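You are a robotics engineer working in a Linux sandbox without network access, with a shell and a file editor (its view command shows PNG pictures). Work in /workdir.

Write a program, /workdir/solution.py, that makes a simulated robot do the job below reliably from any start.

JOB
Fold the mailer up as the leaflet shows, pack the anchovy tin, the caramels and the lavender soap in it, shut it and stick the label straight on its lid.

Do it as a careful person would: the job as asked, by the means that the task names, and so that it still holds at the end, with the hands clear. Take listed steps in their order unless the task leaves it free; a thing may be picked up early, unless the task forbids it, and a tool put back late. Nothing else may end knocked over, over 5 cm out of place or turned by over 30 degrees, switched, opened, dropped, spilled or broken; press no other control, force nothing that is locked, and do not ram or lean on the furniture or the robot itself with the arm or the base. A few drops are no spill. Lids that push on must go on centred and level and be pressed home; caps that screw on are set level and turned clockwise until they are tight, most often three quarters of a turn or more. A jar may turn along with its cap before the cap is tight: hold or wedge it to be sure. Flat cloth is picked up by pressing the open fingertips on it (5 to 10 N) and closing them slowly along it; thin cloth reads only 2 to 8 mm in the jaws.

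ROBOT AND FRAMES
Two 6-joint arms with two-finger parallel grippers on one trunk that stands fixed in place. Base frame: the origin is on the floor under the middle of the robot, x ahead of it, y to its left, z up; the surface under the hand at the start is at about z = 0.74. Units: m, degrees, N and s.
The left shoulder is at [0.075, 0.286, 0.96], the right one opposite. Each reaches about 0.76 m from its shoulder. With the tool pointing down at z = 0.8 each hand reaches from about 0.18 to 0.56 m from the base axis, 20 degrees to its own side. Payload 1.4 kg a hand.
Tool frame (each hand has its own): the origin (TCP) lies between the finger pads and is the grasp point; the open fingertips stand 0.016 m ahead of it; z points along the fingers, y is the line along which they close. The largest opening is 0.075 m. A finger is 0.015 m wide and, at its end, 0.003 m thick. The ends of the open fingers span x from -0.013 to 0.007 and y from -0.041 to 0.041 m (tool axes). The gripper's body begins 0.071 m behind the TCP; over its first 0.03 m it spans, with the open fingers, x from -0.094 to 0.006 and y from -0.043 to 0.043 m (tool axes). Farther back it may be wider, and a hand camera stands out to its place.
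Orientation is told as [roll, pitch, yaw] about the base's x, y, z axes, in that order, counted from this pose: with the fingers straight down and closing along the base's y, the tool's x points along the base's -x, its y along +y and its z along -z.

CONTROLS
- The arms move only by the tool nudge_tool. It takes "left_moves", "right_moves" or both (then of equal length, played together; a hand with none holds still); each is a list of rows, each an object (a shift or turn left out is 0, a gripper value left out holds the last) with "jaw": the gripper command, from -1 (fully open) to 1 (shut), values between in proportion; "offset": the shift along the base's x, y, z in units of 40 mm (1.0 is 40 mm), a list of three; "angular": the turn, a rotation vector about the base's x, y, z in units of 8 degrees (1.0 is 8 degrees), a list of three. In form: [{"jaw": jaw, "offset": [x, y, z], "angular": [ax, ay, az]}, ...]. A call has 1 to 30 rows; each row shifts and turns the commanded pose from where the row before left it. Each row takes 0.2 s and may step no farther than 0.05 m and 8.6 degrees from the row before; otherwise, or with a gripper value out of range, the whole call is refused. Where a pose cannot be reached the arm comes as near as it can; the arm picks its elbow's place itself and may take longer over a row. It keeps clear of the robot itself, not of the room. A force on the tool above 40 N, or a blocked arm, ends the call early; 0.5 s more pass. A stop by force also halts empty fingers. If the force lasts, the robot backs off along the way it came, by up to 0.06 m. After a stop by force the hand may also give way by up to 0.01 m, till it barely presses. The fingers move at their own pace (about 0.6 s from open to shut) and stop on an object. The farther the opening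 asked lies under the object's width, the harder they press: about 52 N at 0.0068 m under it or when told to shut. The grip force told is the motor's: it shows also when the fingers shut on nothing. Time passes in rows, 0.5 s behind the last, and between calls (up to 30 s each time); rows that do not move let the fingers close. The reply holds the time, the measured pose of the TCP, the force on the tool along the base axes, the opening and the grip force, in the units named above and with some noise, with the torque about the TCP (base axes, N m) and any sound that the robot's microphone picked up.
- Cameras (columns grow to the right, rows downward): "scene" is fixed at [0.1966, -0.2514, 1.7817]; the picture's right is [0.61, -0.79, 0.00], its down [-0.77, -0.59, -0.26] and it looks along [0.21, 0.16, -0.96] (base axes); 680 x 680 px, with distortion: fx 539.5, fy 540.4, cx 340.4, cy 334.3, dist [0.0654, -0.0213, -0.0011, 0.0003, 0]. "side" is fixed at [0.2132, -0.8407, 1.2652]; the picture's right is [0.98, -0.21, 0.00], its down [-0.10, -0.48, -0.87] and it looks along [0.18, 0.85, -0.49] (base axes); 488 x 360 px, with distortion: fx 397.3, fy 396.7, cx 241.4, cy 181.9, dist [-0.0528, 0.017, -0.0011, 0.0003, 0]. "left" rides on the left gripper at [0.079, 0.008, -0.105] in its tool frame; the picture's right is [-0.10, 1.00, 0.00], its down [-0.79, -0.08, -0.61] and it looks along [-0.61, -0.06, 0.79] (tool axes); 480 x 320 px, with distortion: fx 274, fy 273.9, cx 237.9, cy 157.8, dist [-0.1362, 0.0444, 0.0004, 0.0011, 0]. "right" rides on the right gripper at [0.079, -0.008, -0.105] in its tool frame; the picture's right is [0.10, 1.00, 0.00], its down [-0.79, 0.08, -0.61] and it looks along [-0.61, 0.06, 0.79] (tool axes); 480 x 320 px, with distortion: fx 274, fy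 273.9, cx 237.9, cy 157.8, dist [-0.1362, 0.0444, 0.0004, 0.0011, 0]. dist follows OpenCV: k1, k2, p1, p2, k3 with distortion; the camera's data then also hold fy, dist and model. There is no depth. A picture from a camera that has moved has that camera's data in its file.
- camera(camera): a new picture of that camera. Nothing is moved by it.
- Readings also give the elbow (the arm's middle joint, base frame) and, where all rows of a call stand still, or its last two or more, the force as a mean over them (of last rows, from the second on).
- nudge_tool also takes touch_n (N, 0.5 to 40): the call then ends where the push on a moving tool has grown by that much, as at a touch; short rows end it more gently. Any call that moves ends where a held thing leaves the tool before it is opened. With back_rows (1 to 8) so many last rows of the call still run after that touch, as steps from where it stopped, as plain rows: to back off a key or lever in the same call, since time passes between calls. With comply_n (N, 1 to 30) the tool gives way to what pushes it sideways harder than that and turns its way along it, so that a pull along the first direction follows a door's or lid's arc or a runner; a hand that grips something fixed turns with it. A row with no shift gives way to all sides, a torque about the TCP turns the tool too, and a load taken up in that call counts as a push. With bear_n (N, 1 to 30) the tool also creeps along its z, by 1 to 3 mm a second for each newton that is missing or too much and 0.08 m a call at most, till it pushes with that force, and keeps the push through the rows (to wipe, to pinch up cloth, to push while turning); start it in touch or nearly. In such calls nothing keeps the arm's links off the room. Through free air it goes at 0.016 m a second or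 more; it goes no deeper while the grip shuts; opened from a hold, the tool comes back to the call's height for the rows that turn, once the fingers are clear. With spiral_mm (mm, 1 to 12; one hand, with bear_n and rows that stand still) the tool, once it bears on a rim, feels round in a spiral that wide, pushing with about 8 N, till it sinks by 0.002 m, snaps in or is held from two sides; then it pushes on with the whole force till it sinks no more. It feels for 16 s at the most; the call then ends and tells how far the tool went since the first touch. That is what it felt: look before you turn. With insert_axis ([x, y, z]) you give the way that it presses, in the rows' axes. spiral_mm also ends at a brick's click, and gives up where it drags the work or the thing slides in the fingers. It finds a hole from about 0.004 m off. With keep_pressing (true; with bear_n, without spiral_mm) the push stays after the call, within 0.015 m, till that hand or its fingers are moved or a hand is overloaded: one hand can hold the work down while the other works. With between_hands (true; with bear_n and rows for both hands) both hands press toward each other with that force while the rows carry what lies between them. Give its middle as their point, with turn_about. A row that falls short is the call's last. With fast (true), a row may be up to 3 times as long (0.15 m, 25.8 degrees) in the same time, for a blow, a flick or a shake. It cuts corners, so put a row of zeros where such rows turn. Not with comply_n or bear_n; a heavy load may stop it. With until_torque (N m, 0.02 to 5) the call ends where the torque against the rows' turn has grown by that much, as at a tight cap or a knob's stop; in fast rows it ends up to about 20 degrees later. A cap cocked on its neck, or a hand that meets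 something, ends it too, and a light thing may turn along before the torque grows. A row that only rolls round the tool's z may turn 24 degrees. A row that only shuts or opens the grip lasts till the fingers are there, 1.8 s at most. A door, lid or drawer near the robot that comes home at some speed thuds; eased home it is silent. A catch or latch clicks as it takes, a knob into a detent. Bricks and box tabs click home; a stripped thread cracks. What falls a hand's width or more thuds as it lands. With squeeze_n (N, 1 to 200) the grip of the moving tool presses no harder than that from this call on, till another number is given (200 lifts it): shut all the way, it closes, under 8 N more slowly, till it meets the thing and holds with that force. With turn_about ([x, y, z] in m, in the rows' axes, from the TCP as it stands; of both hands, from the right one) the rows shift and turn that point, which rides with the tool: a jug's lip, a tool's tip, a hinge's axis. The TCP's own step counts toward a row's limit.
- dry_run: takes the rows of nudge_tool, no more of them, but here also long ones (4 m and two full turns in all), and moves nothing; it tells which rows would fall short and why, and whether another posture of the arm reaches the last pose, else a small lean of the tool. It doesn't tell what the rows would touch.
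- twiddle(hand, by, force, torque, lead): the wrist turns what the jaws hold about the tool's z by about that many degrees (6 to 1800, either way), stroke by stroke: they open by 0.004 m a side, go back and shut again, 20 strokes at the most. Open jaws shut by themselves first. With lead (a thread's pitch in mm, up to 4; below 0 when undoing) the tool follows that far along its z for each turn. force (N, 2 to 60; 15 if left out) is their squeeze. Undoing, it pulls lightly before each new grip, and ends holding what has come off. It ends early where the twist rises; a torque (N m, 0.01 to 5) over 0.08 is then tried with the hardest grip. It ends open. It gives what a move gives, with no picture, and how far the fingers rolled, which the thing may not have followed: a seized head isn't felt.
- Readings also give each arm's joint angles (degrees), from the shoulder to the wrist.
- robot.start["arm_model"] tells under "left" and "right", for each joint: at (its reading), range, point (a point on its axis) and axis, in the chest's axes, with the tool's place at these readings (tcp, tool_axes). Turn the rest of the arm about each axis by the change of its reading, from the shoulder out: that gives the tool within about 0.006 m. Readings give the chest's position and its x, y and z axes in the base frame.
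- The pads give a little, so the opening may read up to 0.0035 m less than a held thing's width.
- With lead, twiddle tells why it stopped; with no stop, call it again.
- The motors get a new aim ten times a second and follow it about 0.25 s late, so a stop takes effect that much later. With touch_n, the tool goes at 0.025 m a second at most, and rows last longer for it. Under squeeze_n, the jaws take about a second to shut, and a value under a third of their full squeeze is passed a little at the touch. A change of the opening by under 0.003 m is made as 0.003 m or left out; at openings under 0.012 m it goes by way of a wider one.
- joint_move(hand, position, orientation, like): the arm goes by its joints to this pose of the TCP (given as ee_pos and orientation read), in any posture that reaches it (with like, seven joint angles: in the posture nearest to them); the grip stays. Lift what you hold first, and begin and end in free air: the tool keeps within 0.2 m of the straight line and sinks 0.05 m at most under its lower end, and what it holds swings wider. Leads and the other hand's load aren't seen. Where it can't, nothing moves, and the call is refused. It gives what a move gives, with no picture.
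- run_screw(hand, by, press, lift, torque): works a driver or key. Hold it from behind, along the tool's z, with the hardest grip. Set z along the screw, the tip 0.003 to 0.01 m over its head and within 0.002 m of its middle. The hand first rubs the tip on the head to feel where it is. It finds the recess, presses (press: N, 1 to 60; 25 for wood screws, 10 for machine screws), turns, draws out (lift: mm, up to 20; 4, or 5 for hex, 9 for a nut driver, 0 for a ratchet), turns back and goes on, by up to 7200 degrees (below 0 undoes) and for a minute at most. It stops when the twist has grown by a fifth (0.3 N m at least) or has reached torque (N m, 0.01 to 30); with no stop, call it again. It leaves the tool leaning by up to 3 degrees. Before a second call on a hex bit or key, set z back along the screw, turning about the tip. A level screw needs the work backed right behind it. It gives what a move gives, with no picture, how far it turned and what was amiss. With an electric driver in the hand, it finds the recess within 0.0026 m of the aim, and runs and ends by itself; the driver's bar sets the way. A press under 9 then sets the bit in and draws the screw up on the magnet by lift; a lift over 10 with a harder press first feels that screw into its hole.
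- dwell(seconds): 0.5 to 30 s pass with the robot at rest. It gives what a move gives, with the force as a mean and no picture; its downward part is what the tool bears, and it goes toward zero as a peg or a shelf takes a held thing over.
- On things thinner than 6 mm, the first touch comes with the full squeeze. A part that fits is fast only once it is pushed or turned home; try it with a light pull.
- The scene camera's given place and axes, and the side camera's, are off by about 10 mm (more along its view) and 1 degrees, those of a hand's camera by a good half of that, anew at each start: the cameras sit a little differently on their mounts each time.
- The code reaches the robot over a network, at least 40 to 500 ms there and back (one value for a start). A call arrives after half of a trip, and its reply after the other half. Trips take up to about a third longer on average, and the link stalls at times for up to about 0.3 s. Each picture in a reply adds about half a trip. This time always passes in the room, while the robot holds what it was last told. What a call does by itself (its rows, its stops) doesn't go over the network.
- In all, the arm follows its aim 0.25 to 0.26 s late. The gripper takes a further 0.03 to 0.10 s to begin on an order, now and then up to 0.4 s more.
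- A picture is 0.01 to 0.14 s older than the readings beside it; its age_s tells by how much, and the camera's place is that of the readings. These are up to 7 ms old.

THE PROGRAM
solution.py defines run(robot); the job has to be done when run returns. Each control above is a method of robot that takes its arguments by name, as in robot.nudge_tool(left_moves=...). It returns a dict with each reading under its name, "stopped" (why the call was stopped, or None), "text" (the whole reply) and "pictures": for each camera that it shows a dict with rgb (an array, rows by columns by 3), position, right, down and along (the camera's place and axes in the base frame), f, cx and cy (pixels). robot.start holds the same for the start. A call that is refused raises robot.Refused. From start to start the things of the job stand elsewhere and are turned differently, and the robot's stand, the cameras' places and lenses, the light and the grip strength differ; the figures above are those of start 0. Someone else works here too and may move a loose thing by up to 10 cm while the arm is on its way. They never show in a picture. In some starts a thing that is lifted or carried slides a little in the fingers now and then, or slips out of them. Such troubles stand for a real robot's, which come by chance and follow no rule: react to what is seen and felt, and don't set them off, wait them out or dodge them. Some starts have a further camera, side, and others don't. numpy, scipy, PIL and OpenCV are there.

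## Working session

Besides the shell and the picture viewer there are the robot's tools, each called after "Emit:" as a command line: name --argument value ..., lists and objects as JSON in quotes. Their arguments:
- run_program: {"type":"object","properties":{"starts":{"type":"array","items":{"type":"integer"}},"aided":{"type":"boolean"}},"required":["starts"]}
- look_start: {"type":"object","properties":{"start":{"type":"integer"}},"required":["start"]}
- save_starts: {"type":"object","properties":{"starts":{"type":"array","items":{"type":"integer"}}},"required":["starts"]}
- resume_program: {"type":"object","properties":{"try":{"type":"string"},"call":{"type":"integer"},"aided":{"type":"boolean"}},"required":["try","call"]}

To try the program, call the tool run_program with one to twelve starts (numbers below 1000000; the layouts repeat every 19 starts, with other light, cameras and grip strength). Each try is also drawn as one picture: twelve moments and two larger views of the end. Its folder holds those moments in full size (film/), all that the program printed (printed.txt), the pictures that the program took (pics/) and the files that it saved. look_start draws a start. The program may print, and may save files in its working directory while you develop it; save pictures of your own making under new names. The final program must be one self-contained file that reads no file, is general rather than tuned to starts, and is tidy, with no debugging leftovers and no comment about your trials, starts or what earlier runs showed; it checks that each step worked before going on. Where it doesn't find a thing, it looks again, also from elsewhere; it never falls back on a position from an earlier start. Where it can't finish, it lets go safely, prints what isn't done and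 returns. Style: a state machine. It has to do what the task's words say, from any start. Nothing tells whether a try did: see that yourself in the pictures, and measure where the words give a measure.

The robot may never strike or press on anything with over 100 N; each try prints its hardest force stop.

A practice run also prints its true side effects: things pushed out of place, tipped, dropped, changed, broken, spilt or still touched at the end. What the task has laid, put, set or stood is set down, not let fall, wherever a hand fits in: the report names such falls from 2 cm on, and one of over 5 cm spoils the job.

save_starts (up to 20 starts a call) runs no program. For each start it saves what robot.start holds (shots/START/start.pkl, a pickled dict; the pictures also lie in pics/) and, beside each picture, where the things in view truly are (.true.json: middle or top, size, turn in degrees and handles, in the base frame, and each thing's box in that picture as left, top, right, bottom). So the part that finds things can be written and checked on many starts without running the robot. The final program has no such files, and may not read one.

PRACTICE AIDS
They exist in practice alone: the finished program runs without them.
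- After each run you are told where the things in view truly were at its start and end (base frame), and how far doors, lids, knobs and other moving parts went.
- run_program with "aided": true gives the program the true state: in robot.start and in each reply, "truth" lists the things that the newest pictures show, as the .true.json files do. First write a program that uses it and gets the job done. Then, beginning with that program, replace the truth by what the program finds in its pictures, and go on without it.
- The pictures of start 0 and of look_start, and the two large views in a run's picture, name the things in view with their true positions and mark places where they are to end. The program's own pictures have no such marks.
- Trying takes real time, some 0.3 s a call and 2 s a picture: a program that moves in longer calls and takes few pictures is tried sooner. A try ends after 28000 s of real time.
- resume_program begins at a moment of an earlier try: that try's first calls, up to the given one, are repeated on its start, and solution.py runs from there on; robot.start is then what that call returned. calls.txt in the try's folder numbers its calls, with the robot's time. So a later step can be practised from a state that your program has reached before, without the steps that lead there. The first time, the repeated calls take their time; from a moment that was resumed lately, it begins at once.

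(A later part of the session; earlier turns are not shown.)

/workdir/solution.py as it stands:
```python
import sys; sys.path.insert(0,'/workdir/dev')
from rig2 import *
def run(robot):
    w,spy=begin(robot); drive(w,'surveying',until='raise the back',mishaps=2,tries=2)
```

Emit:
run_program --starts '[324,327,321]' --aided true

```text
start 324: the program ran to its end; ended at 671 s after 538 calls; force stops 0; side effects: none; picture: runs/117_start324/film.png
truly, at the start (base frame, m): mailer middle [0.272, 0.178, 0.741], turned -104.0 degrees; anchovy tin middle [0.459, 0.404, 0.749], turned -3.0 degrees; mailer inside top [0.275, 0.177, 0.743], turned -104.0 degrees; caramels middle [0.498, 0.548, 0.749], turned -111.0 degrees; lavender soap middle [0.343, -0.112, 0.749], turned -152.0 degrees; label middle [0.464, -0.121, 0.815], turned -120.0 degrees; mailer right wall top middle [0.232, 0.018, 0.741], turned to 0.0 degrees (shut 90.0, open 0.0); mailer left inner wall middle [0.32, 0.371, 0.741], turned to 0.0 degrees (shut 90.0, open 0.0); mailer right inner wall middle [0.223, -0.015, 0.741], turned to 0.0 degrees (shut 90.0, open 0.0); mailer right outer wall middle [0.24, 0.052, 0.741], turned to -0.0 degrees (shut 90.0, open 0.0); mailer right back ear middle [0.329, 0.039, 0.741], turned to 0.0 degrees (shut 90.0, open 0.0); mailer left wall top middle [0.311, 0.338, 0.741], turned to 0.0 degrees (shut 90.0, open 0.0); mailer left outer wall middle [0.303, 0.304, 0.741], turned to -0.0 degrees (shut 90.0, open 0.0); mailer right front ear middle [0.156, 0.082, 0.741], turned to -0.0 degrees (shut 90.0, open 0.0); mailer right lid wing middle [0.42, 0.028, 0.741], turned to 0.0 degrees (shut 90.0, open 0.0); mailer left front ear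 middle [0.214, 0.317, 0.741], turned to -0.0 degrees (shut 90.0, open 0.0)
truly, at the end (base frame, m): mailer middle [0.352, 0.127, 0.742], turned -54.0 degrees; anchovy tin middle [0.368, 0.579, 0.749], turned -8.0 degrees; mailer inside top [0.355, 0.13, 0.743], turned -54.0 degrees; caramels middle [0.498, 0.548, 0.749], turned -111.0 degrees; lavender soap middle [0.361, -0.298, 0.749], turned -151.0 degrees; label middle [0.464, -0.121, 0.815], turned -120.0 degrees; mailer right front ear middle [0.356, -0.02, 0.76], turned to -0.0 degrees (shut 90.0, open 0.0); mailer left back ear middle [0.352, 0.277, 0.748], turned to 0.0 degrees (shut 90.0, open 0.0); mailer left lid wing middle [0.43, 0.321, 0.766], turned to 0.0 degrees (shut 90.0, open 0.0); mailer left inner wall middle [0.234, 0.288, 0.742], turned to -0.0 degrees (shut 90.0, open 0.0); mailer left wall top middle [0.254, 0.26, 0.742], turned to 0.2 degrees (shut 90.0, open 0.0); mailer left outer wall middle [0.275, 0.232, 0.742], turned to 0.0 degrees (shut 90.0, open 0.0); label feeder middle [0.496, -0.139, 0.777], turned -120.0 degrees; mailer front wall middle [0.284, 0.078, 0.76], turned to 36.5 degrees (shut 90.0, open 0.0); mailer right wall top middle [0.449, -0.006, 0.742], turned to 0.3 degrees (shut 90.0, open 0.0); mailer right inner wall middle [0.469, -0.033, 0.742], turned to 0.0 degrees (shut 90.0, open 0.0)
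truly, parts that move: mailer right wall top turns from 90 (shut) to 0 (open) degrees: 0 at the start, 0 to 0.3 on the way, 0.3 at the end; mailer left inner wall turns from 90 (shut) to 0 (open) degrees: 0 at the start, 0 to 0 on the way, -0 at the end; mailer right inner wall turns from 90 (shut) to 0 (open) degrees: 0 at the start, -0.1 to 0.1 on the way, 0 at the end; mailer right outer wall turns from 90 (shut) to 0 (open) degrees: -0 at the start, -0 to 2.1 on the way, -0 at the end; mailer right back ear turns from 90 (shut) to 0 (open) degrees: 0 at the start, 0 to 0.1 on the way, 0.1 at the end; mailer left wall top turns from 90 (shut) to 0 (open) degrees: 0 at the start, 0 to 0.2 on the way, 0.2 at the end; mailer left outer wall turns from 90 (shut) to 0 (open) degrees: -0 at the start, -0 to 1.9 on the way, 0 at the end; mailer right front ear turns from 90 (shut) to 0 (open) degrees: -0 at the start, -0 to -0 on the way, -0 at the end

start 327: the program ran to its end; ended at 646 s after 378 calls; force stops 0; side effects: none; picture: runs/117_start327/film.png
truly, at the start (base frame, m): mailer middle [0.262, 0.04, 0.741], turned -99.0 degrees; anchovy tin middle [0.199, 0.459, 0.749], turned -31.0 degrees; mailer inside top [0.266, 0.039, 0.743], turned -99.0 degrees; caramels middle [0.388, 0.367, 0.749], turned 9.0 degrees; lavender soap middle [0.271, -0.293, 0.749], turned 42.0 degrees; label middle [0.389, -0.264, 0.815], turned -83.0 degrees; mailer right back ear middle [0.33, -0.094, 0.741], turned to 0.0 degrees (shut 90.0, open 0.0); mailer left inner wall middle [0.294, 0.236, 0.741], turned to 0.0 degrees (shut 90.0, open 0.0); mailer left wall top middle [0.289, 0.203, 0.741], turned to 0.0 degrees (shut 90.0, open 0.0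); mailer left outer wall middle [0.283, 0.168, 0.741], turned to -0.0 degrees (shut 90.0, open 0.0); mailer right outer wall middle [0.241, -0.088, 0.741], turned to -0.0 degrees (shut 90.0, open 0.0); mailer right wall top middle [0.235, -0.123, 0.741], turned to 0.0 degrees (shut 90.0, open 0.0); mailer left back ear middle [0.37, 0.145, 0.741], turned to 0.0 degrees (shut 90.0, open 0.0); mailer right lid wing middle [0.422, -0.098, 0.741], turned to 0.0 degrees (shut 90.0, open 0.0); mailer right inner wall middle [0.23, -0.157, 0.741], turned to 0.0 degrees (shut 90.0, open 0.0); mailer back wall middle [0.352, 0.025, 0.741], turned to -0.0 degrees (shut 90.0, open 0.0)
truly, at the end (base frame, m): mailer middle [0.37, 0.17, 0.742], turned -44.0 degrees; anchovy tin middle [0.199, 0.459, 0.749], turned -31.0 degrees; mailer inside top [0.373, 0.173, 0.743], turned -44.0 degrees; caramels middle [0.372, 0.633, 0.749], turned 9.0 degrees; lavender soap middle [0.271, -0.293, 0.749], turned 42.0 degrees; label middle [0.389, -0.264, 0.815], turned -83.0 degrees; mailer left lid wing middle [0.404, 0.362, 0.806], turned to 0.1 degrees (shut 90.0, open 0.0); mailer left back ear middle [0.343, 0.315, 0.757], turned to 0.0 degrees (shut 90.0, open 0.0); mailer left inner wall middle [0.228, 0.309, 0.742], turned to -0.0 degrees (shut 90.0, open 0.0); mailer right front ear middle [0.394, 0.021, 0.742], turned to -0.0 degrees (shut 90.0, open 0.0); mailer left wall top middle [0.252, 0.285, 0.742], turned to 0.0 degrees (shut 90.0, open 0.0); mailer left outer wall middle [0.277, 0.261, 0.742], turned to 0.5 degrees (shut 90.0, open 0.0); mailer front wall middle [0.307, 0.105, 0.742], turned to 1.2 degrees (shut 90.0, open 0.0); mailer lid middle [0.483, 0.285, 0.806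], turned to 0.3 degrees (shut 90.0, open 0.0); mailer tuck flap middle [0.533, 0.336, 0.851], turned to -0.0 degrees (shut 90.0, open 0.0); label feeder middle [0.426, -0.259, 0.777], turned -83.0 degrees
truly, parts that move: mailer right back ear turns from 90 (shut) to 0 (open) degrees: 0 at the start, 0 to 0.4 on the way, 0.3 at the end; mailer left inner wall turns from 90 (shut) to 0 (open) degrees: 0 at the start, 0 to 0 on the way, -0 at the end; mailer left wall top turns from 90 (shut) to 0 (open) degrees: 0 at the start, 0 to 0 on the way, 0 at the end; mailer left outer wall turns from 90 (shut) to 0 (open) degrees: -0 at the start, -0 to 3.2 on the way, 0.5 at the end; mailer right outer wall turns from 90 (shut) to 0 (open) degrees: -0 at the start, -0 to 3 on the way, 0.5 at the end; mailer right wall top turns from 90 (shut) to 0 (open) degrees: 0 at the start, -0.1 to 0.1 on the way, 0.1 at the end; mailer left back ear turns from 90 (shut) to 0 (open) degrees: 0 at the start, -2 to 0.4 on the way, 0 at the end; mailer right lid wing turns from 90 (shut) to 0 (open) degrees: 0 at the start, 0 to 0.3 on the way, 0.3 at the end

start 321: the program ran to its end; ended at 365 s after 197 calls; force stops 0; side effects: none; picture: runs/117_start321/film.png
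truly, at the start (base frame, m): mailer middle [0.382, -0.047, 0.741], turned -53.0 degrees; anchovy tin middle [0.43, 0.351, 0.749], turned 74.0 degrees; mailer inside top [0.386, -0.044, 0.743], turned -53.0 degrees; caramels middle [0.312, 0.268, 0.749], turned -127.0 degrees; lavender soap middle [0.624, -0.251, 0.749], turned -39.0 degrees; label middle [0.489, -0.431, 0.815], turned -110.0 degrees; mailer left wall top middle [0.284, 0.086, 0.741], turned to 0.0 degrees (shut 90.0, open 0.0); mailer left inner wall middle [0.264, 0.113, 0.741], turned to 0.0 degrees (shut 90.0, open 0.0); mailer left outer wall middle [0.305, 0.058, 0.741], turned to -0.0 degrees (shut 90.0, open 0.0); mailer left back ear middle [0.382, 0.104, 0.741], turned to 0.0 degrees (shut 90.0, open 0.0); mailer left front ear middle [0.239, -0.003, 0.741], turned to -0.0 degrees (shut 90.0, open 0.0); mailer front wall middle [0.31, -0.101, 0.741], turned to 0.0 degrees (shut 90.0, open 0.0); mailer left lid wing middle [0.461, 0.149, 0.741], turned to 0.0 degrees (shut 90.0, open 0.0); mailer right front ear middle [0.383, -0.197, 0.741], turned to -0.0 degrees (shut 90.0, open 0.0); mailer back wall middle [0.455, 0.007, 0.741], turned to -0.0 degrees (shut 90.0, open 0.0); mailer right outer wall middle [0.46, -0.151, 0.741], turned to -0.0 degrees (shut 90.0, open 0.0)
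truly, at the end (base frame, m): mailer middle [0.392, -0.052, 0.742], turned -51.0 degrees; anchovy tin middle [0.43, 0.351, 0.749], turned 74.0 degrees; mailer inside top [0.395, -0.049, 0.743], turned -51.0 degrees; caramels middle [0.312, 0.268, 0.749], turned -127.0 degrees; lavender soap middle [0.624, -0.251, 0.749], turned -39.0 degrees; label middle [0.489, -0.431, 0.815], turned -110.0 degrees; mailer left lid wing middle [0.448, 0.135, 0.807], turned to 0.1 degrees (shut 90.0, open 0.0); mailer left back ear middle [0.382, 0.095, 0.758], turned to 0.0 degrees (shut 90.0, open 0.0); mailer right front ear middle [0.406, -0.196, 0.763], turned to -0.0 degrees (shut 90.0, open 0.0); mailer left inner wall middle [0.267, 0.103, 0.743], turned to -0.0 degrees (shut 90.0, open 0.0); mailer left wall top middle [0.289, 0.076, 0.742], turned to -0.0 degrees (shut 90.0, open 0.0); mailer left outer wall middle [0.311, 0.049, 0.742], turned to 0.6 degrees (shut 90.0, open 0.0); mailer front wall middle [0.329, -0.103, 0.764], turned to 45.5 degrees (shut 90.0, open 0.0); mailer left front ear middle [0.254, -0.008, 0.763], turned to -0.0 degrees (shut 90.0, open 0.0); mailer right wall top middle [0.496, -0.18, 0.742], turned to -0.0 degrees (shut 90.0, open 0.0); mailer right outer wall middle [0.474, -0.153, 0.742], turned to 0.6 degrees (shut 90.0, open 0.0)
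truly, parts that move: mailer left wall top turns from 90 (shut) to 0 (open) degrees: 0 at the start, 0 to 0 on the way, -0 at the end; mailer left inner wall turns from 90 (shut) to 0 (open) degrees: 0 at the start, 0 to 0 on the way, -0 at the end; mailer left outer wall turns from 90 (shut) to 0 (open) degrees: -0 at the start, -0 to 2.5 on the way, 0.6 at the end; mailer left back ear turns from 90 (shut) to 0 (open) degrees: 0 at the start, 0 to 0.2 on the way, 0 at the end; mailer left front ear turns from 90 (shut) to 0 (open) degrees: -0 at the start, -0 to -0 on the way, -0 at the end; mailer front wall turns from 90 (shut) to 0 (open) degrees: 0 at the start, 0 to 81.7 on the way, 45.5 at the end; mailer left lid wing turns from 90 (shut) to 0 (open) degrees: 0 at the start, 0 to 0.1 on the way, 0.1 at the end; mailer right front ear turns from 90 (shut) to 0 (open) degrees: -0 at the start, -0 to -0 on the way, -0 at the end
```

```bash
cd /workdir; cp /tmp/sol_116.py solution.py; awk '/== crease/{f=1} f' runs/117_start327/trace.txt | cut -c1-150 | grep -v '^  \[[0-9]*\] room' | head -150
```

```text
  [232] == crease the front and back walls ('right',)
369 s: crease the front and back walls
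  [237] locate mailer 335 0.86
  [237] SEE mailer  367 180 y44.0 err 6 -2 1.0 0.2s
  [242] locate mailer 213 0.81
  [242] SEE mailer  368 180 y43.9 err 7 -2 0.9 0.2s
  [247] down r [-134.2  -37.6    1.4] miss [ 5.4  1.6 -1.4] felt [ 0.5  0.2 -3.6]
  [249] edge r [-109.6  -38.     2.3] miss [-11.2   2.   -1. ] felt [ 6.7  0.3 -2.2]
  [252] down r [-130.6  -34.2    1.3] miss [ 1.8 -1.8 -1.3] felt [ 0.2 -0.3 -3.4]
  [254] edge r [-109.6  -37.3    2.5] miss [-11.2   1.3  -1.1] felt [ 6.8  0.2 -3.9]
  [257] down r [-135.6  -34.1    1.3] miss [ 6.8 -1.9 -1.3] felt [ 0.7 -0.4 -3.8]
  [259] edge r [-111.8  -37.1    1.9] miss [-9.   1.1 -0.6] felt [ 7.1  0.1 -5.2]
   [262] STOPPED stopped in row 9 (right hand): the arm was blocked (hand on something outside); the commanded pose is now the measured one
  [263] swing 4 force 0.5 r [-109.8  -37.4   13.2] miss [-10.8   1.4  -0.9] felt [6.8 0.1 0.9]
  [264] swing 15 force 2.0 r [-105.6  -39.    46.3] miss [-9.5  3.   1.5] felt [6.7 0.3 1.7]
  [265] swing 26 force 2.0 r [-91.4 -41.4  83.2] miss [-11.2   5.4  -1.6] felt [ 6.6  0.7 -1.2]
  [266] swing 38 force 2.0 r [-73.5 -42.7 112.6] miss [-10.1   6.7  -0.3] felt [ 6.   0.8 -2.5]
  [268] swing 29 force 0.0 r [-93.8 -40.1  81.9] miss [-5.7  4.1  5.8] felt [ 5.6  0.4 -1.2]
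   [269] STOPPED stopped in row 7 (right hand): the arm was blocked (hand on something outside); the commanded pose is now the measured one
  [270] swing 19 force 0.0 r [-103.   -39.2   58.8] miss [-8.2  3.2  2. ] felt [ 6.1  0.4 -1.2]
  [271] swing 10 force 0.0 r [-107.1  -38.7   37.5] miss [-11.2   2.7  -5. ] felt [ 7.2  0.6 -2.8]
  [275] locate mailer 256 0.88
  [275] SEE mailer  371 177 y44.2 err 6 -3 0.2 B=9(9) 0.2s
  [275] scan back 9 8 -6
  [275] locate mailer 256 0.88
  [275] SEE mailer  371 177 y44.2 err 6 -3 0.2 0.2s
  [279] swing 16 force 1.0 r [-94.4 -30.5  41.7] miss [-12.5   1.6  -6.4] felt [1.  0.2 0.3]
  [280] swing 24 force 0.5 r [-86.9 -31.3  62.1] miss [-11.6   2.4  -3.3] felt [-0.1  0.   0.8]
  [281] swing 32 force 0.1 r [-79.1 -31.4  82.1] miss [-7.7  2.5 -1.1] felt [-0.5  0.1  0.6]
  [282] swing 40 force 0.0 r [-74.5 -31.6  94.8] miss [2.2 2.7 6.4] felt [-1.  -0.1  2.2]
  [283] swing 40 force 0.3 r [-73.7 -31.8  96.1] miss [1.4 2.9 5.2] felt [0.3 0.3 1.3]
  [284] swing 48 force 0.6 r [-57.  -32.6 116.2] miss [2.  3.7 3.2] felt [0.2 0.4 1.1]
  [285] swing 56 force 0.7 r [-38.7 -32.7 132.2] miss [3.2 3.8 2.7] felt [0.8 0.6 0.9]
  [286] swing 64 force 0.9 r [-14.2 -33.7 147.8] miss [ 0.3  4.8 -0.3] felt [0.3 0.6 0.7]
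  [287] swing 72 force 1.0 r [  9.2 -34.4 158.2] miss [-2.   5.6 -1.9] felt [0.7 0.8 0. ]
  [288] held r [  8.6 -34.3 157.9] miss [-1.4  5.5 -1.7] felt [ 1.   0.8 -0.3]
  [294] tipped r [-117.6  -30.7    4.1] miss [ 4.7  1.8 -0.3] felt [ 0.8  0.5 -0.7]
  [295] pressed r [-113.2  -33.     8.4] miss [1.6 2.4 0.2] felt [3.7 0.5 0.6]
  [296] swing 24 force 2.5 r [-113.   -32.7    9.8] miss [2.9 2.2 2.8] felt [3.3 0.2 2.2]
  [297] swing 28 force 3.1 r [-113.   -33.    11.7] miss [4.8 2.4 4.9] felt [3.2 0.2 3.3]
  [298] swing 28 force 4.0 r [-113.   -33.1   12.6] miss [4.7 2.5 4. ] felt [4.1 0.3 3.5]
  [299] swing 32 force 4.9 r [-82.4 -28.3  40.6] miss [-23.8  -2.2 -20.3] felt [ 4.3  0.4 -1.2]
  [300] swing 36 force 0.4 r [-84.7 -29.2  39.4] miss [-19.1  -1.3 -15.5] felt [ 0.5  0.1 -3.2]
  [301] swing 40 force 0.0 r [-88.5 -29.9  39.9] miss [-12.8  -0.6 -12.5] felt [ 0.5  0.2 -3.4]
  [303] swing 48 force 2.5 r [-68.2 -30.4  55.6] miss [-27.6  -0.1 -22.2] felt [ 0.7  0.4 -2. ]
  [304] swing 55 force 0.0 r [-84.2 -32.   39.4] miss [-5.4  1.5 -0.8] felt [-1.6 -0.   1.3]
  [305] swing 62 force 0.0 r [-77.3 -30.3  45.2] miss [-5.7 -0.3 -2.3] felt [-1.2 -0.2  0.7]
  [306] swing 70 force 0.0 r [-70.7 -30.   48.3] miss [-6.  -0.5 -2.4] felt [-0.8 -0.1  0.3]
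  [307] held r [-72.1 -31.   47.9] miss [-4.6  0.5 -2.1] felt [-0.4  0.2 -0.1]
  [322] locate mailer 546 0.75
  [322] SEE mailer  373 169 y46.1 err 7 -4 1.1 F=43(0) B=31(31) 0.3s
  [322] scan back 31 28 7
  [322] scan front 43 0 193
  [322] locate mailer 605 0.96
  [322] SEE mailer  373 170 y46.1 err 7 -3 1.1 F=-0(0) 0.3s
--- snapshot at call 322
  [322] station for 1 steps
  [322] == crease the front and back walls ('right',)
520 s: crease the front and back walls
  [327] locate mailer 340 0.79
  [327] SEE mailer  372 171 y46.0 err 6 -2 1.0 0.2s
  [332] locate mailer 199 0.75
  [332] SEE mailer  373 171 y45.9 err 7 -2 0.9 0.2s
  [339] swing 37 force 1.0 r [-65.1 -29.6 101. ] miss [-13.    0.7  -7. ] felt [-0.5 -0.2  0. ]
  [340] swing 44 force 0.3 r [-59.6 -29.4 112.6] miss [-4.3  0.6 -2. ] felt [-0.7 -0.2  0.4]
  [341] swing 51 force 0.1 r [-49.  -30.1 124.8] miss [1.1 1.2 0.7] felt [-0.5 -0.   0.5]
  [342] swing 58 force 0.2 r [-34.  -31.2 137.3] miss [3.8 2.3 1. ] felt [ 0.9  0.4 -0.5]
  [343] swing 65 force 0.4 r [-14.8 -31.2 149. ] miss [ 3.6  2.3 -0.2] felt [ 0.5  0.3 -0.2]
  [344] swing 72 force 0.5 r [  3.8 -29.5 157.6] miss [ 3.4  0.7 -1.3] felt [ 0.5 -0.  -0.2]
  [345] held r [  3.3 -30.  157.5] miss [ 3.9  1.2 -1.3] felt [ 0.8  0.1 -0.4]
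  [351] tipped r [-118.4  -27.9    3.8] miss [ 5.5 -1.   0. ] felt [ 0.8 -0.  -0.8]
  [352] pressed r [-86.5 -27.8  23.1] miss [-25.1  -2.8 -14.5] felt [ 0.9 -0.4  0.2]
  [353] swing 24 force 2.5 r [-79.8 -26.7  29.5] miss [-30.3  -3.8 -16.9] felt [ 0.3 -0.6  0.8]
  [354] swing 28 force 0.0 r [-91.6 -28.4  24.6] miss [-16.7  -2.2  -8.1] felt [-0.1 -0.5 -0.5]
  [355] swing 32 force 0.0 r [-94.5 -28.9  24.6] miss [-11.7  -1.7  -4.3] felt [-0.6 -0.5  0.4]
  [356] swing 36 force 0.0 r [-94.3 -30.1  26.2] miss [-9.5 -0.5 -2.2] felt [-1.2 -0.5  0.9]
  [357] swing 40 force 0.0 r [-95.7 -30.2  28.1] miss [-5.6 -0.3 -0.6] felt [-1.  -0.4  0.9]
  [359] swing 48 force 2.5 r [-73.5 -30.5  44.8] miss [-22.3  -0.1 -11.4] felt [-0.4 -0.1  1.3]
  [360] swing 55 force 0.1 r [-85.1 -30.9  41.1] miss [-4.6  0.4 -2.5] felt [-0.6  0.   0.3]
  [361] swing 62 force 0.0 r [-79.5 -31.1  45.7] miss [-3.5  0.6 -2.9] felt [-0.8  0.   0.2]
  [362] swing 70 force 0.0 r [-73.  -30.9  49. ] miss [-3.6  0.4 -3.1] felt [-0.6  0.  -0.2]
  [363] held r [-74.4 -31.2  48.3] miss [-2.3  0.7 -2.5] felt [-0.2  0.1 -0.4]
  [378] locate mailer 560 0.73
  [378] SEE mailer  377 168 y46.3 err 7 -2 0.3 F=43(1) 0.3s
  [378] scan back 32 32 1
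  [378] scan front 43 0 226
  [378] locate mailer 594 0.97
  [378] SEE mailer  377 168 y46.3 err 7 -2 0.3 F=1(1) 0.3s
--- snapshot at call 378
END arranging 378 866s 07:47 BW=32 | 370 170 742 y46 t0
cpu 92s mem 275MB
```

```bash
cd /workdir; for s in 324 321; do echo "#### $s"; awk '/== crease/{f=1} f' runs/117_start$s/trace.txt | cut -c1-150 | grep -v '^  \[[0-9]*\] room' | grep -v 'locate\|lags' | grep -v 'swing \(4[48]\|5[0-9]\|6[0-9]\)' | head -130; done
```

```text
#### 324
  [146] == crease the front and back walls ('left',)
216 s: crease the front and back walls
  [151] SEE mailer  353 160 y-24.4 err -13 -2 0.6 0.2s
  [156] SEE mailer  353 160 y-24.4 err -13 -2 0.6 0.1s
  [161] down l [-134.8   35.1    1.4] miss [ 6.   0.9 -1.4] felt [ 0.7  0.2 -6. ]
  [163] edge l [-117.8   37.3    2.3] miss [-3.  -1.3 -0.8] felt [ 8.1 -0.1 -4.6]
  [166] down l [-133.9   35.9    1.3] miss [ 5.1  0.1 -1.3] felt [ 0.8  0.  -6.1]
  [168] edge l [-116.7   38.2    1.9] miss [-4.1 -2.2 -0.6] felt [ 8.  -0.3 -5.9]
  [170] swing 4 force 0.5 l [-116.9   38.3   14. ] miss [-3.7 -2.3 -1.8] felt [ 8.  -0.3 -2.3]
  [171] swing 15 force 2.0 l [-110.6   39.    49.2] miss [-4.4 -3.  -1.3] felt [ 8.  -0.4 -0.9]
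  [172] swing 26 force 2.0 l [-96.5  40.1  84.1] miss [-6.  -4.1 -2.4] felt [ 7.7 -0.6 -2.9]
  [173] swing 38 force 2.0 l [-75.6  41.3 114.2] miss [-8.  -5.3 -1.9] felt [ 6.8 -0.9 -3.4]
  [175] swing 29 force 0.0 l [-91.4  41.2  90.4] miss [-8.  -5.2 -2.7] felt [ 6.5 -0.9 -5.4]
  [176] swing 19 force 0.0 l [-103.8   41.6   62.7] miss [-7.3 -5.6 -1.8] felt [ 7.1 -1.1 -3.9]
  [177] swing 10 force 0.0 l [-111.2   41.9   33.8] miss [-7.1 -5.9 -1.2] felt [ 7.4 -1.2 -1.7]
  [181] SEE mailer  357 162 y-25.9 err -14 -1 0.1 B=11(11) 0.2s
  [181] scan back 11 12 -3
  [181] SEE mailer  357 162 y-25.9 err -14 -1 0.1 0.2s
  [185] swing 18 force 1.0 l [-100.7   34.3   42.9] miss [-4.5 -5.4 -1.8] felt [ 3.9 -1.4 -5.1]
  [186] swing 26 force 0.8 l [-90.8  34.1  65.6] miss [-5.5 -5.2 -2. ] felt [ 3.  -1.2 -4.3]
  [187] swing 34 force 0.6 l [-78.6  33.8  85.5] miss [-6.  -4.9 -0.9] felt [ 1.5 -1.  -2.9]
  [188] swing 41 force 0.4 l [-64.7  33.5 105.4] miss [-5.4 -4.6 -1.5] felt [ 1.  -1.  -3.3]
  [189] swing 49 force 0.2 l [-54.2  32.3 119.7] miss [ 1.1 -3.5  1.4] felt [ 0.7 -0.9 -1.8]
  [192] swing 72 force 0.5 l [  4.4  31.9 155.7] miss [ 2.8 -3.   0.5] felt [ 1.5 -0.8 -2.1]
  [193] held l [  5.2  31.9 155.9] miss [ 2.  -3.1  0.3] felt [ 1.5 -0.7 -1.8]
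  [199] tipped l [-118.7   25.5    2.5] miss [5.8 3.4 1.4] felt [0.5 0.5 0.8]
  [200] pressed l [-115.4   28.3    5.9] miss [3.8 2.2 2.7] felt [ 3.9  0.1 -1. ]
  [201] swing 24 force 2.5 l [-113.1   30.3    8.6] miss [3.  0.3 4. ] felt [ 4.1 -0.1  0.5]
  [202] swing 28 force 3.2 l [-111.2   31.    13.9] miss [ 2.9 -0.4  2.7] felt [ 4.1 -0.1  2.3]
  [203] swing 32 force 3.8 l [-108.7   32.2   18.2] miss [ 2.5 -1.7  2.1] felt [ 5.  -0.6 -0.2]
  [204] swing 36 force 4.3 l [-107.    32.4   21.7] miss [ 3.1 -1.9  2.3] felt [ 5.  -0.7 -0.2]
  [205] swing 40 force 4.8 l [-104.9   32.4   25.5] miss [ 3.6 -1.8  1.9] felt [ 5.5 -0.8 -1.1]
  [213] swing 70 force 4.2 l [-71.6  34.6  51.5] miss [-5.1 -4.  -5.6] felt [ 6.5 -1.3 -9. ]
  [214] held l [-69.9  34.4  51.4] miss [-6.8 -3.9 -5.5] felt [ 5.9 -1.  -6.8]
  [229] search mailer 0.90
  [229] SEE mailer UNSEEN 357 162 y-25.9 err -22 -1 4.1 F=40(38) B=42 3.0s
  [229] scan back 42 0 177
  [229] scan front 40 52 28
  [229] search mailer 1.42
  [229] SEE mailer  366 162 y-29.7 err -13 -1 0.3 F=45(38) B=0 2.0s
  [229] scan left front ear 0 8 12
  [229] scan right front ear 0 4 4
  [229] search mailer 1.42
  [229] SEE mailer  366 163 y-29.8 err -13 -0 0.2 F=44(38) LFE=12(0) RFE=4(-0) 2.1s
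--- snapshot at call 229
  [229] station for 2 steps
  [229] to [365. 160.] 48 in 19
  [229] clearing lavender soap
  [233] SEE lavender soap  332 -111 y28.5 err -11 1 0.5 0.1s
  [233] drag 1 of 8 room 22
  [237] SEE lavender soap  334 -111 y28.4 err -9 1 0.4 0.0s
  [243] dragged r [ 215.  -413.5   21. ] miss [-0.6  0.4 -0.2] felt [-2.3  1.7 -5.6]
  [251] SEE lavender soap  349 -297 y29.5 err -12 1 0.5 0.1s
  [254] hold l 0 of 54 [ -6.7 146.8  17.2] room [40.6 53.3 34.2]
  [256] hold r 5 of 54 [  -7.7 -145.8   17.5] room [20.1 20.3 33.6]
  [261] SEE mailer  366 163 y-29.7 err -13 -0 0.3 LFE=11(0) 0.2s
  [268] SEE mailer  354 172 y-29.6 err -12 -1 0.4 F=38(37) B=7 LFE=11(0) 0.2s
  [275] SEE mailer  339 165 y-14.3 err -13 -1 0.7 B=10 LFE=10(0) RFE=1(-0) 0.2s
  [280] SEE mailer  340 166 y-9.3 err -13 -1 0.7 LFE=10(0) 0.2s
  [285] SEE mailer  340 166 y-8.3 err -12 -1 0.7 LFE=9(0) 0.2s
  [291] SEE mailer  340 165 y-8.1 err -12 -1 -0.1 LFE=8(0) 0.3s
  [291] hold l 4 of 54 [ -7.2 147.5  16.8] room [44.7 58.8 20. ]
  [294] hold r 38 of 54 [  -6.9 -143.7   18.3] room [21.1 23.5 24. ]
  [300] SEE mailer  340 166 y-8.2 err -12 -0 -0.2 LFE=6(0) 0.2s
  [307] SEE mailer  345 144 y20.3 err -12 -1 0.3 LFE=5(0) 0.2s
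  [312] SEE mailer  345 144 y22.1 err -12 -1 0.1 LFE=4(0) 0.1s
  [318] SEE mailer  345 143 y22.1 err -12 -2 0.1 LFE=1(0) 0.3s
  [318] hold l 13 of 54 [ -2.8 147.2  17. ] room [44.7 62.3 17.7]
  [321] hold r 36 of 54 [  -6.8 -144.1   18.2] room [25.5 49.5 14.3]
  [327] SEE mailer  344 144 y22.0 err -13 -1 -0.0 0.2s
  [335] SEE mailer  350 137 y36.3 err -12 -1 0.3 0.2s
   [339] >> left hand out of reach, approached as far as the arm can: row 1 (row 1: the arm would meet the robot's body; short by 0.007 m and 1.0 degr
   [340] >> left hand out of reach, approached as far as the arm can: row 1 (row 1: the arm would meet the robot's body; short by 0.014 m and 3.0 degr
  [342] SEE mailer  350 137 y36.3 err -12 -1 0.3 0.1s
  [348] SEE mailer  350 137 y36.3 err -12 -1 0.3 0.3s
  [348] hold l 13 of 54 [ -2.8 147.2  17. ] room [29.8 47.  23. ]
  [351] hold r 41 of 54 [  -7.8 -143.2   18.3] room [14.8 42.8 20.7]
  [357] SEE mailer  350 137 y36.2 err -12 -1 0.2 0.2s
  [365] SEE mailer  350 137 y36.5 err -12 -1 0.5 0.1s
  [371] SEE mailer  349 136 y36.0 err -12 -1 -0.0 0.2s
  [371] hold l 13 of 54 [ -2.8 147.2  17. ] room [29.9 47.2 23.1]
  [374] hold r 41 of 54 [  -7.8 -143.2   18.3] room [14.8 42.8 20.7]
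  [380] SEE mailer  349 136 y35.8 err -12 -1 -0.2 0.2s
   [386] >> left hand out of reach, approached as far as the arm can: row 1 (row 1: the arm would meet the robot's body; short by 0.003 m and 0.0 degr
  [388] SEE mailer  349 135 y36.6 err -12 -1 0.6 0.2s
  [394] SEE mailer  348 134 y35.7 err -12 -1 0.7 0.3s
  [394] hold l 13 of 54 [ -2.8 147.2  17. ] room [29.1 46.6 23.2]
  [397] hold r 41 of 54 [  -7.8 -143.2   18.3] room [14.8 42.8 20.7]
  [403] SEE mailer  348 135 y35.7 err -12 -0 0.7 0.2s
  [411] SEE mailer  348 134 y36.5 err -13 -1 0.5 0.2s
  [417] SEE mailer  348 133 y36.0 err -12 -1 -0.0 0.3s
  [417] hold l 13 of 54 [ -2.8 147.2  17. ] room [28.6 46.2 23.2]
  [420] hold r 41 of 54 [  -7.8 -143.2   18.3] room [14.8 42.8 20.8]
  [426] SEE mailer  347 134 y35.8 err -13 -0 -0.2 0.2s
   [430] >> left hand out of reach, approached as far as the arm can: row 1 (row 1: the arm would meet the robot's body; short by 0.003 m and 1.0 degr
   [431] >> left hand out of reach, approached as far as the arm can: row 1 (row 1: the arm would meet the robot's body; short by 0.011 m and 2.0 degr
   [432] >> left hand out of reach, approached as far as the arm can: row 1 (row 1: the arm would meet the robot's body; short by 0.017 m and 3.0 degr
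  [434] SEE mailer  348 133 y36.5 err -12 -1 0.5 0.2s
  [440] SEE mailer  346 131 y35.3 err -12 -1 0.3 0.3s
  [440] hold l 13 of 54 [ -2.8 147.2  17. ] room [28.  45.7 23.2]
  [443] hold r 41 of 54 [  -7.8 -143.2   18.3] room [14.8 42.8 20.8]
  [449] SEE mailer  345 131 y35.3 err -13 -1 0.3 0.2s
   [454] >> left hand out of reach, approached as far as the arm can: row 1 (row 1: the arm would meet the robot's body; short by 0.011 m and 2.0 degr
   [455] >> left hand out of reach, approached as far as the arm can: row 1 (row 1: the arm would meet the robot's body; short by 0.012 m and 2.0 degr
  [457] SEE mailer  345 131 y37.1 err -12 -1 0.1 0.1s
  [463] SEE mailer  343 130 y36.1 err -12 -1 0.1 0.3s
  [463] hold l 13 of 54 [ -2.8 147.2  17. ] room [24.7 43.2 23.2]
  [466] hold r 41 of 54 [  -7.8 -143.2   18.3] room [14.8 42.8 20.8]
  [472] SEE mailer  343 130 y36.1 err -12 -1 0.1 0.2s
  [480] SEE mailer  344 129 y37.4 err -12 -1 0.4 0.2s
  [486] SEE mailer  343 129 y36.9 err -12 -1 -0.1 0.3s
  [486] hold l 13 of 54 [ -2.8 147.2  17. ] room [23.9 42.6 23.2]
  [489] hold r 41 of 54 [  -7.8 -143.2   18.3] room [14.8 42.8 20.8]
  [495] SEE mailer  343 129 y36.8 err -12 -1 -0.2 0.2s
   [499] >> left hand out of reach, approached as far as the arm can: row 1 (row 1: the arm would meet the robot's body; short by 0.005 m and 1.0 degr
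   [500] >> left hand out of reach, approached as far as the arm can: row 1 (row 1: the arm would meet the robot's body; short by 0.01 m and 2.0 degre
   [501] >> left hand out of reach, approached as far as the arm can: row 1 (row 1: the arm would meet the robot's body; short by 0.015 m and 3.0 degr
  [503] SEE mailer  344 129 y37.4 err -12 -1 0.4 0.1s
  [509] SEE mailer  340 128 y35.6 err -13 -1 0.6 0.2s
  [509] hold l 13 of 54 [ -2.8 147.2  17. ] room [23.  41.9 23.2]
  [512] hold r 41 of 54 [  -7.8 -143.2   18.3] room [14.8 42.8 20.8]
  [518] SEE mailer  340 128 y35.6 err -13 -1 0.6 0.2s
   [523] >> left hand out of reach, approached as far as the arm can: row 1 (row 1: the arm would meet the robot's body; short by 0.006 m and 1.0 degr
  [526] SEE mailer  342 127 y37.5 err -12 -1 0.5 0.1s
  [532] SEE mailer  340 127 y36.6 err -12 -0 0.6 0.2s
--- snapshot at call 538
END arranging 538 965s 07:49 BW=12? FW=36 | 352 127 742 y36 t0
cpu 103s mem 264MB
#### 321
  [58] == crease the front and back walls ('right',)
95 s: crease the front and back walls
  [63] SEE mailer  377 -51 y35.9 err -5 -4 -1.1 0.2s
  [68] SEE mailer  377 -51 y35.9 err -5 -4 -1.1 0.2s
  [74] down r [-133.8  -34.2   -0.7] miss [ 5.  -1.8  0.7] felt [ 0.4 -0.3 -2.9]
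  [76] edge r [-117.   -35.4   -0.4] miss [-3.8 -0.6 -0.3] felt [ 7.7 -0.2 -3.5]
  [78] swing 4 force 0.5 r [-117.1  -36.     7.5] miss [-3.4 -0.   2.8] felt [ 7.3 -0.   2.5]
  [79] swing 15 force 2.0 r [-111.5  -35.8   44. ] miss [-3.5 -0.2  1.9] felt [ 7.5 -0.1  1.8]
  [80] swing 26 force 2.0 r [-98.5 -36.   77.6] miss [-4.  -0.   2.1] felt [ 7.3 -0.1  0. ]
  [81] swing 38 force 2.0 r [-77.7 -36.2 110.5] miss [-5.9  0.2 -0.3] felt [ 6.6 -0.1 -2.5]
  [83] swing 29 force 0.0 r [-95.1 -36.1  84.1] miss [-4.4  0.1  1.7] felt [ 6.5 -0.  -2.8]
  [84] swing 19 force 0.0 r [-105.3  -36.7   61.4] miss [-5.8  0.7 -2.5] felt [ 7.4 -0.  -4.3]
  [85] swing 10 force 0.0 r [-112.4  -36.    34.3] miss [-5.9 -0.  -3.8] felt [ 7.7 -0.1 -4. ]
  [89] SEE mailer  379 -51 y36.4 err -6 -5 -0.6 B=10(10) 0.2s
  [89] scan back 10 12 -8
  [89] SEE mailer  379 -51 y36.4 err -6 -5 -0.6 0.1s
  [93] swing 17 force 1.0 r [-99.8 -31.4  40.5] miss [-6.4  2.5 -2.5] felt [ 2.7  0.6 -3.2]
  [94] swing 25 force 0.8 r [-90.3 -31.5  62.6] miss [-7.2  2.6 -1.5] felt [ 1.3  0.3 -1.1]
  [95] swing 33 force 0.6 r [-78.4 -31.7  82.7] miss [-7.4  2.8 -0.1] felt [-0.   0.2  0.4]
  [96] swing 41 force 0.4 r [-71.2 -31.9 100.2] miss [-0.   3.1  2.3] felt [ 0.6  0.5 -0.4]
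  [100] swing 72 force 0.9 r [  7.5 -31.9 156.3] miss [-0.3  3.1  0. ] felt [ 1.2  0.6 -1.4]
  [101] held r [  8.2 -31.9 156.6] miss [-0.9  3.1 -0.3] felt [ 1.3  0.6 -1.1]
  [107] tipped r [-115.5  -27.9    2.7] miss [ 2.7 -1.   1.2] felt [ 0.1 -0.1 -0.6]
  [108] pressed r [-115.7  -30.3    5.3] miss [ 4.1 -0.3  3.3] felt [ 3.1 -0.   1.7]
  [109] swing 24 force 2.5 r [-115.   -30.6    7.7] miss [4.9 0.  4.9] felt [ 3.1 -0.1  2.8]
  [110] swing 24 force 3.5 r [-114.6  -30.4    8.9] miss [ 4.6 -0.1  3.7] felt [ 3.9 -0.   2.8]
  [111] swing 28 force 4.3 r [-113.8  -30.5   12.2] miss [5.5 0.  4.3] felt [3.7 0.  4. ]
  [112] swing 28 force 5.2 r [-113.2  -30.6   13.4] miss [5.  0.1 3.1] felt [4.9 0.1 3.4]
  [113] swing 32 force 6.0 r [-112.2  -30.7   16.4] miss [6.  0.2 3.9] felt [5.5 0.2 3.7]
  [114] swing 32 force 6.9 r [-112.   -30.9   16.8] miss [5.8 0.3 3.6] felt [6.1 0.2 4.3]
  [115] swing 32 force 7.9 r [-112.   -30.9   17.3] miss [5.8 0.4 3. ] felt [6.9 0.3 4.4]
  [116] swing 36 force 8.0 r [-110.6  -31.    21. ] miss [6.7 0.4 3. ] felt [7.  0.3 4.4]
  [117] swing 40 force 8.0 r [-109.3  -31.1   23.8] miss [8.  0.5 3.6] felt [7.1 0.4 4. ]
  [122] swing 70 force 0.0 r [-73.4 -32.6  48.1] miss [-3.3  2.1 -2.2] felt [ 0.   0.4 -2.3]
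  [123] held r [-74.  -32.3  47.9] miss [-2.7  1.8 -2. ] felt [ 0.4  0.4 -2.3]
  [138] SEE mailer  381 -52 y37.4 err -6 -5 -0.6 F=37(8) B=33(33) 0.3s
  [138] scan back 33 32 1
  [138] scan front 37 8 229
  [138] SEE mailer  382 -52 y37.4 err -5 -5 -0.6 F=8(8) 0.3s
--- snapshot at call 138
  [138] == crease the front and back walls ('right',)
263 s: crease the front and back walls
  [143] SEE mailer  381 -52 y37.4 err -6 -5 -0.6 0.2s
  [148] SEE mailer  381 -52 y37.4 err -6 -5 -0.6 0.2s
  [155] swing 39 force 1.0 r [-62.5 -32.1 101.8] miss [-12.9   3.2  -4.4] felt [-0.2  0.3 -0.9]
  [156] swing 45 force 0.4 r [-57.2 -30.9 113.4] miss [-4.3  2.  -0.3] felt [-0.5  0.2 -0.2]
  [160] swing 72 force 0.4 r [  5.1 -29.9 155.4] miss [2.1 1.  0.8] felt [ 0.9  0.3 -0.8]
  [161] held r [  5.5 -29.9 155.7] miss [1.7 1.1 0.6] felt [ 1.1  0.3 -0.7]
  [167] tipped r [-116.4  -28.1    2.3] miss [ 3.5 -0.8  1.6] felt [ 0.3 -0.1  0.8]
  [168] pressed r [-112.2  -29.3    7.7] miss [ 0.6 -1.2  0.9] felt [ 3.7 -0.1 -0.6]
  [169] swing 24 force 2.5 r [-111.1  -29.2   11.1] miss [ 1.  -1.3  1.5] felt [ 2.9 -0.3  2.2]
  [170] swing 28 force 2.8 r [-110.6  -29.2   12.9] miss [ 2.3 -1.3  3.7] felt [ 2.4 -0.4  3.5]
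  [171] swing 32 force 3.4 r [-108.4  -29.5   17.7] miss [ 2.2 -1.1  2.6] felt [ 3.4 -0.2  2.3]
  [172] swing 36 force 3.9 r [-107.4  -29.4   20.3] miss [ 3.6 -1.1  3.6] felt [ 3.  -0.2  3.6]
  [173] swing 40 force 4.7 r [-105.   -29.7   24.4] miss [ 3.7 -0.8  3. ] felt [ 3.8 -0.1  2.9]
  [181] swing 70 force 4.8 r [-65.3 -29.6  52.2] miss [-11.4  -0.9  -6.3] felt [ 3.4 -0.3 -0.3]
  [182] held r [-63.8 -29.7  52.6] miss [-12.9  -0.8  -6.7] felt [ 3.2 -0.4  0.5]
  [197] SEE mailer  387 -57 y38.3 err -5 -5 -0.7 F=45(46) 0.4s
  [197] scan back 33 32 -4
  [197] scan front 45 44 40
  [197] SEE mailer  387 -57 y38.3 err -5 -5 -0.7 0.3s
--- snapshot at call 197
END arranging 197 491s 07:41 BW=33 FW=46 | 392 -52 742 y39 t0
cpu 53s mem 225MB
```

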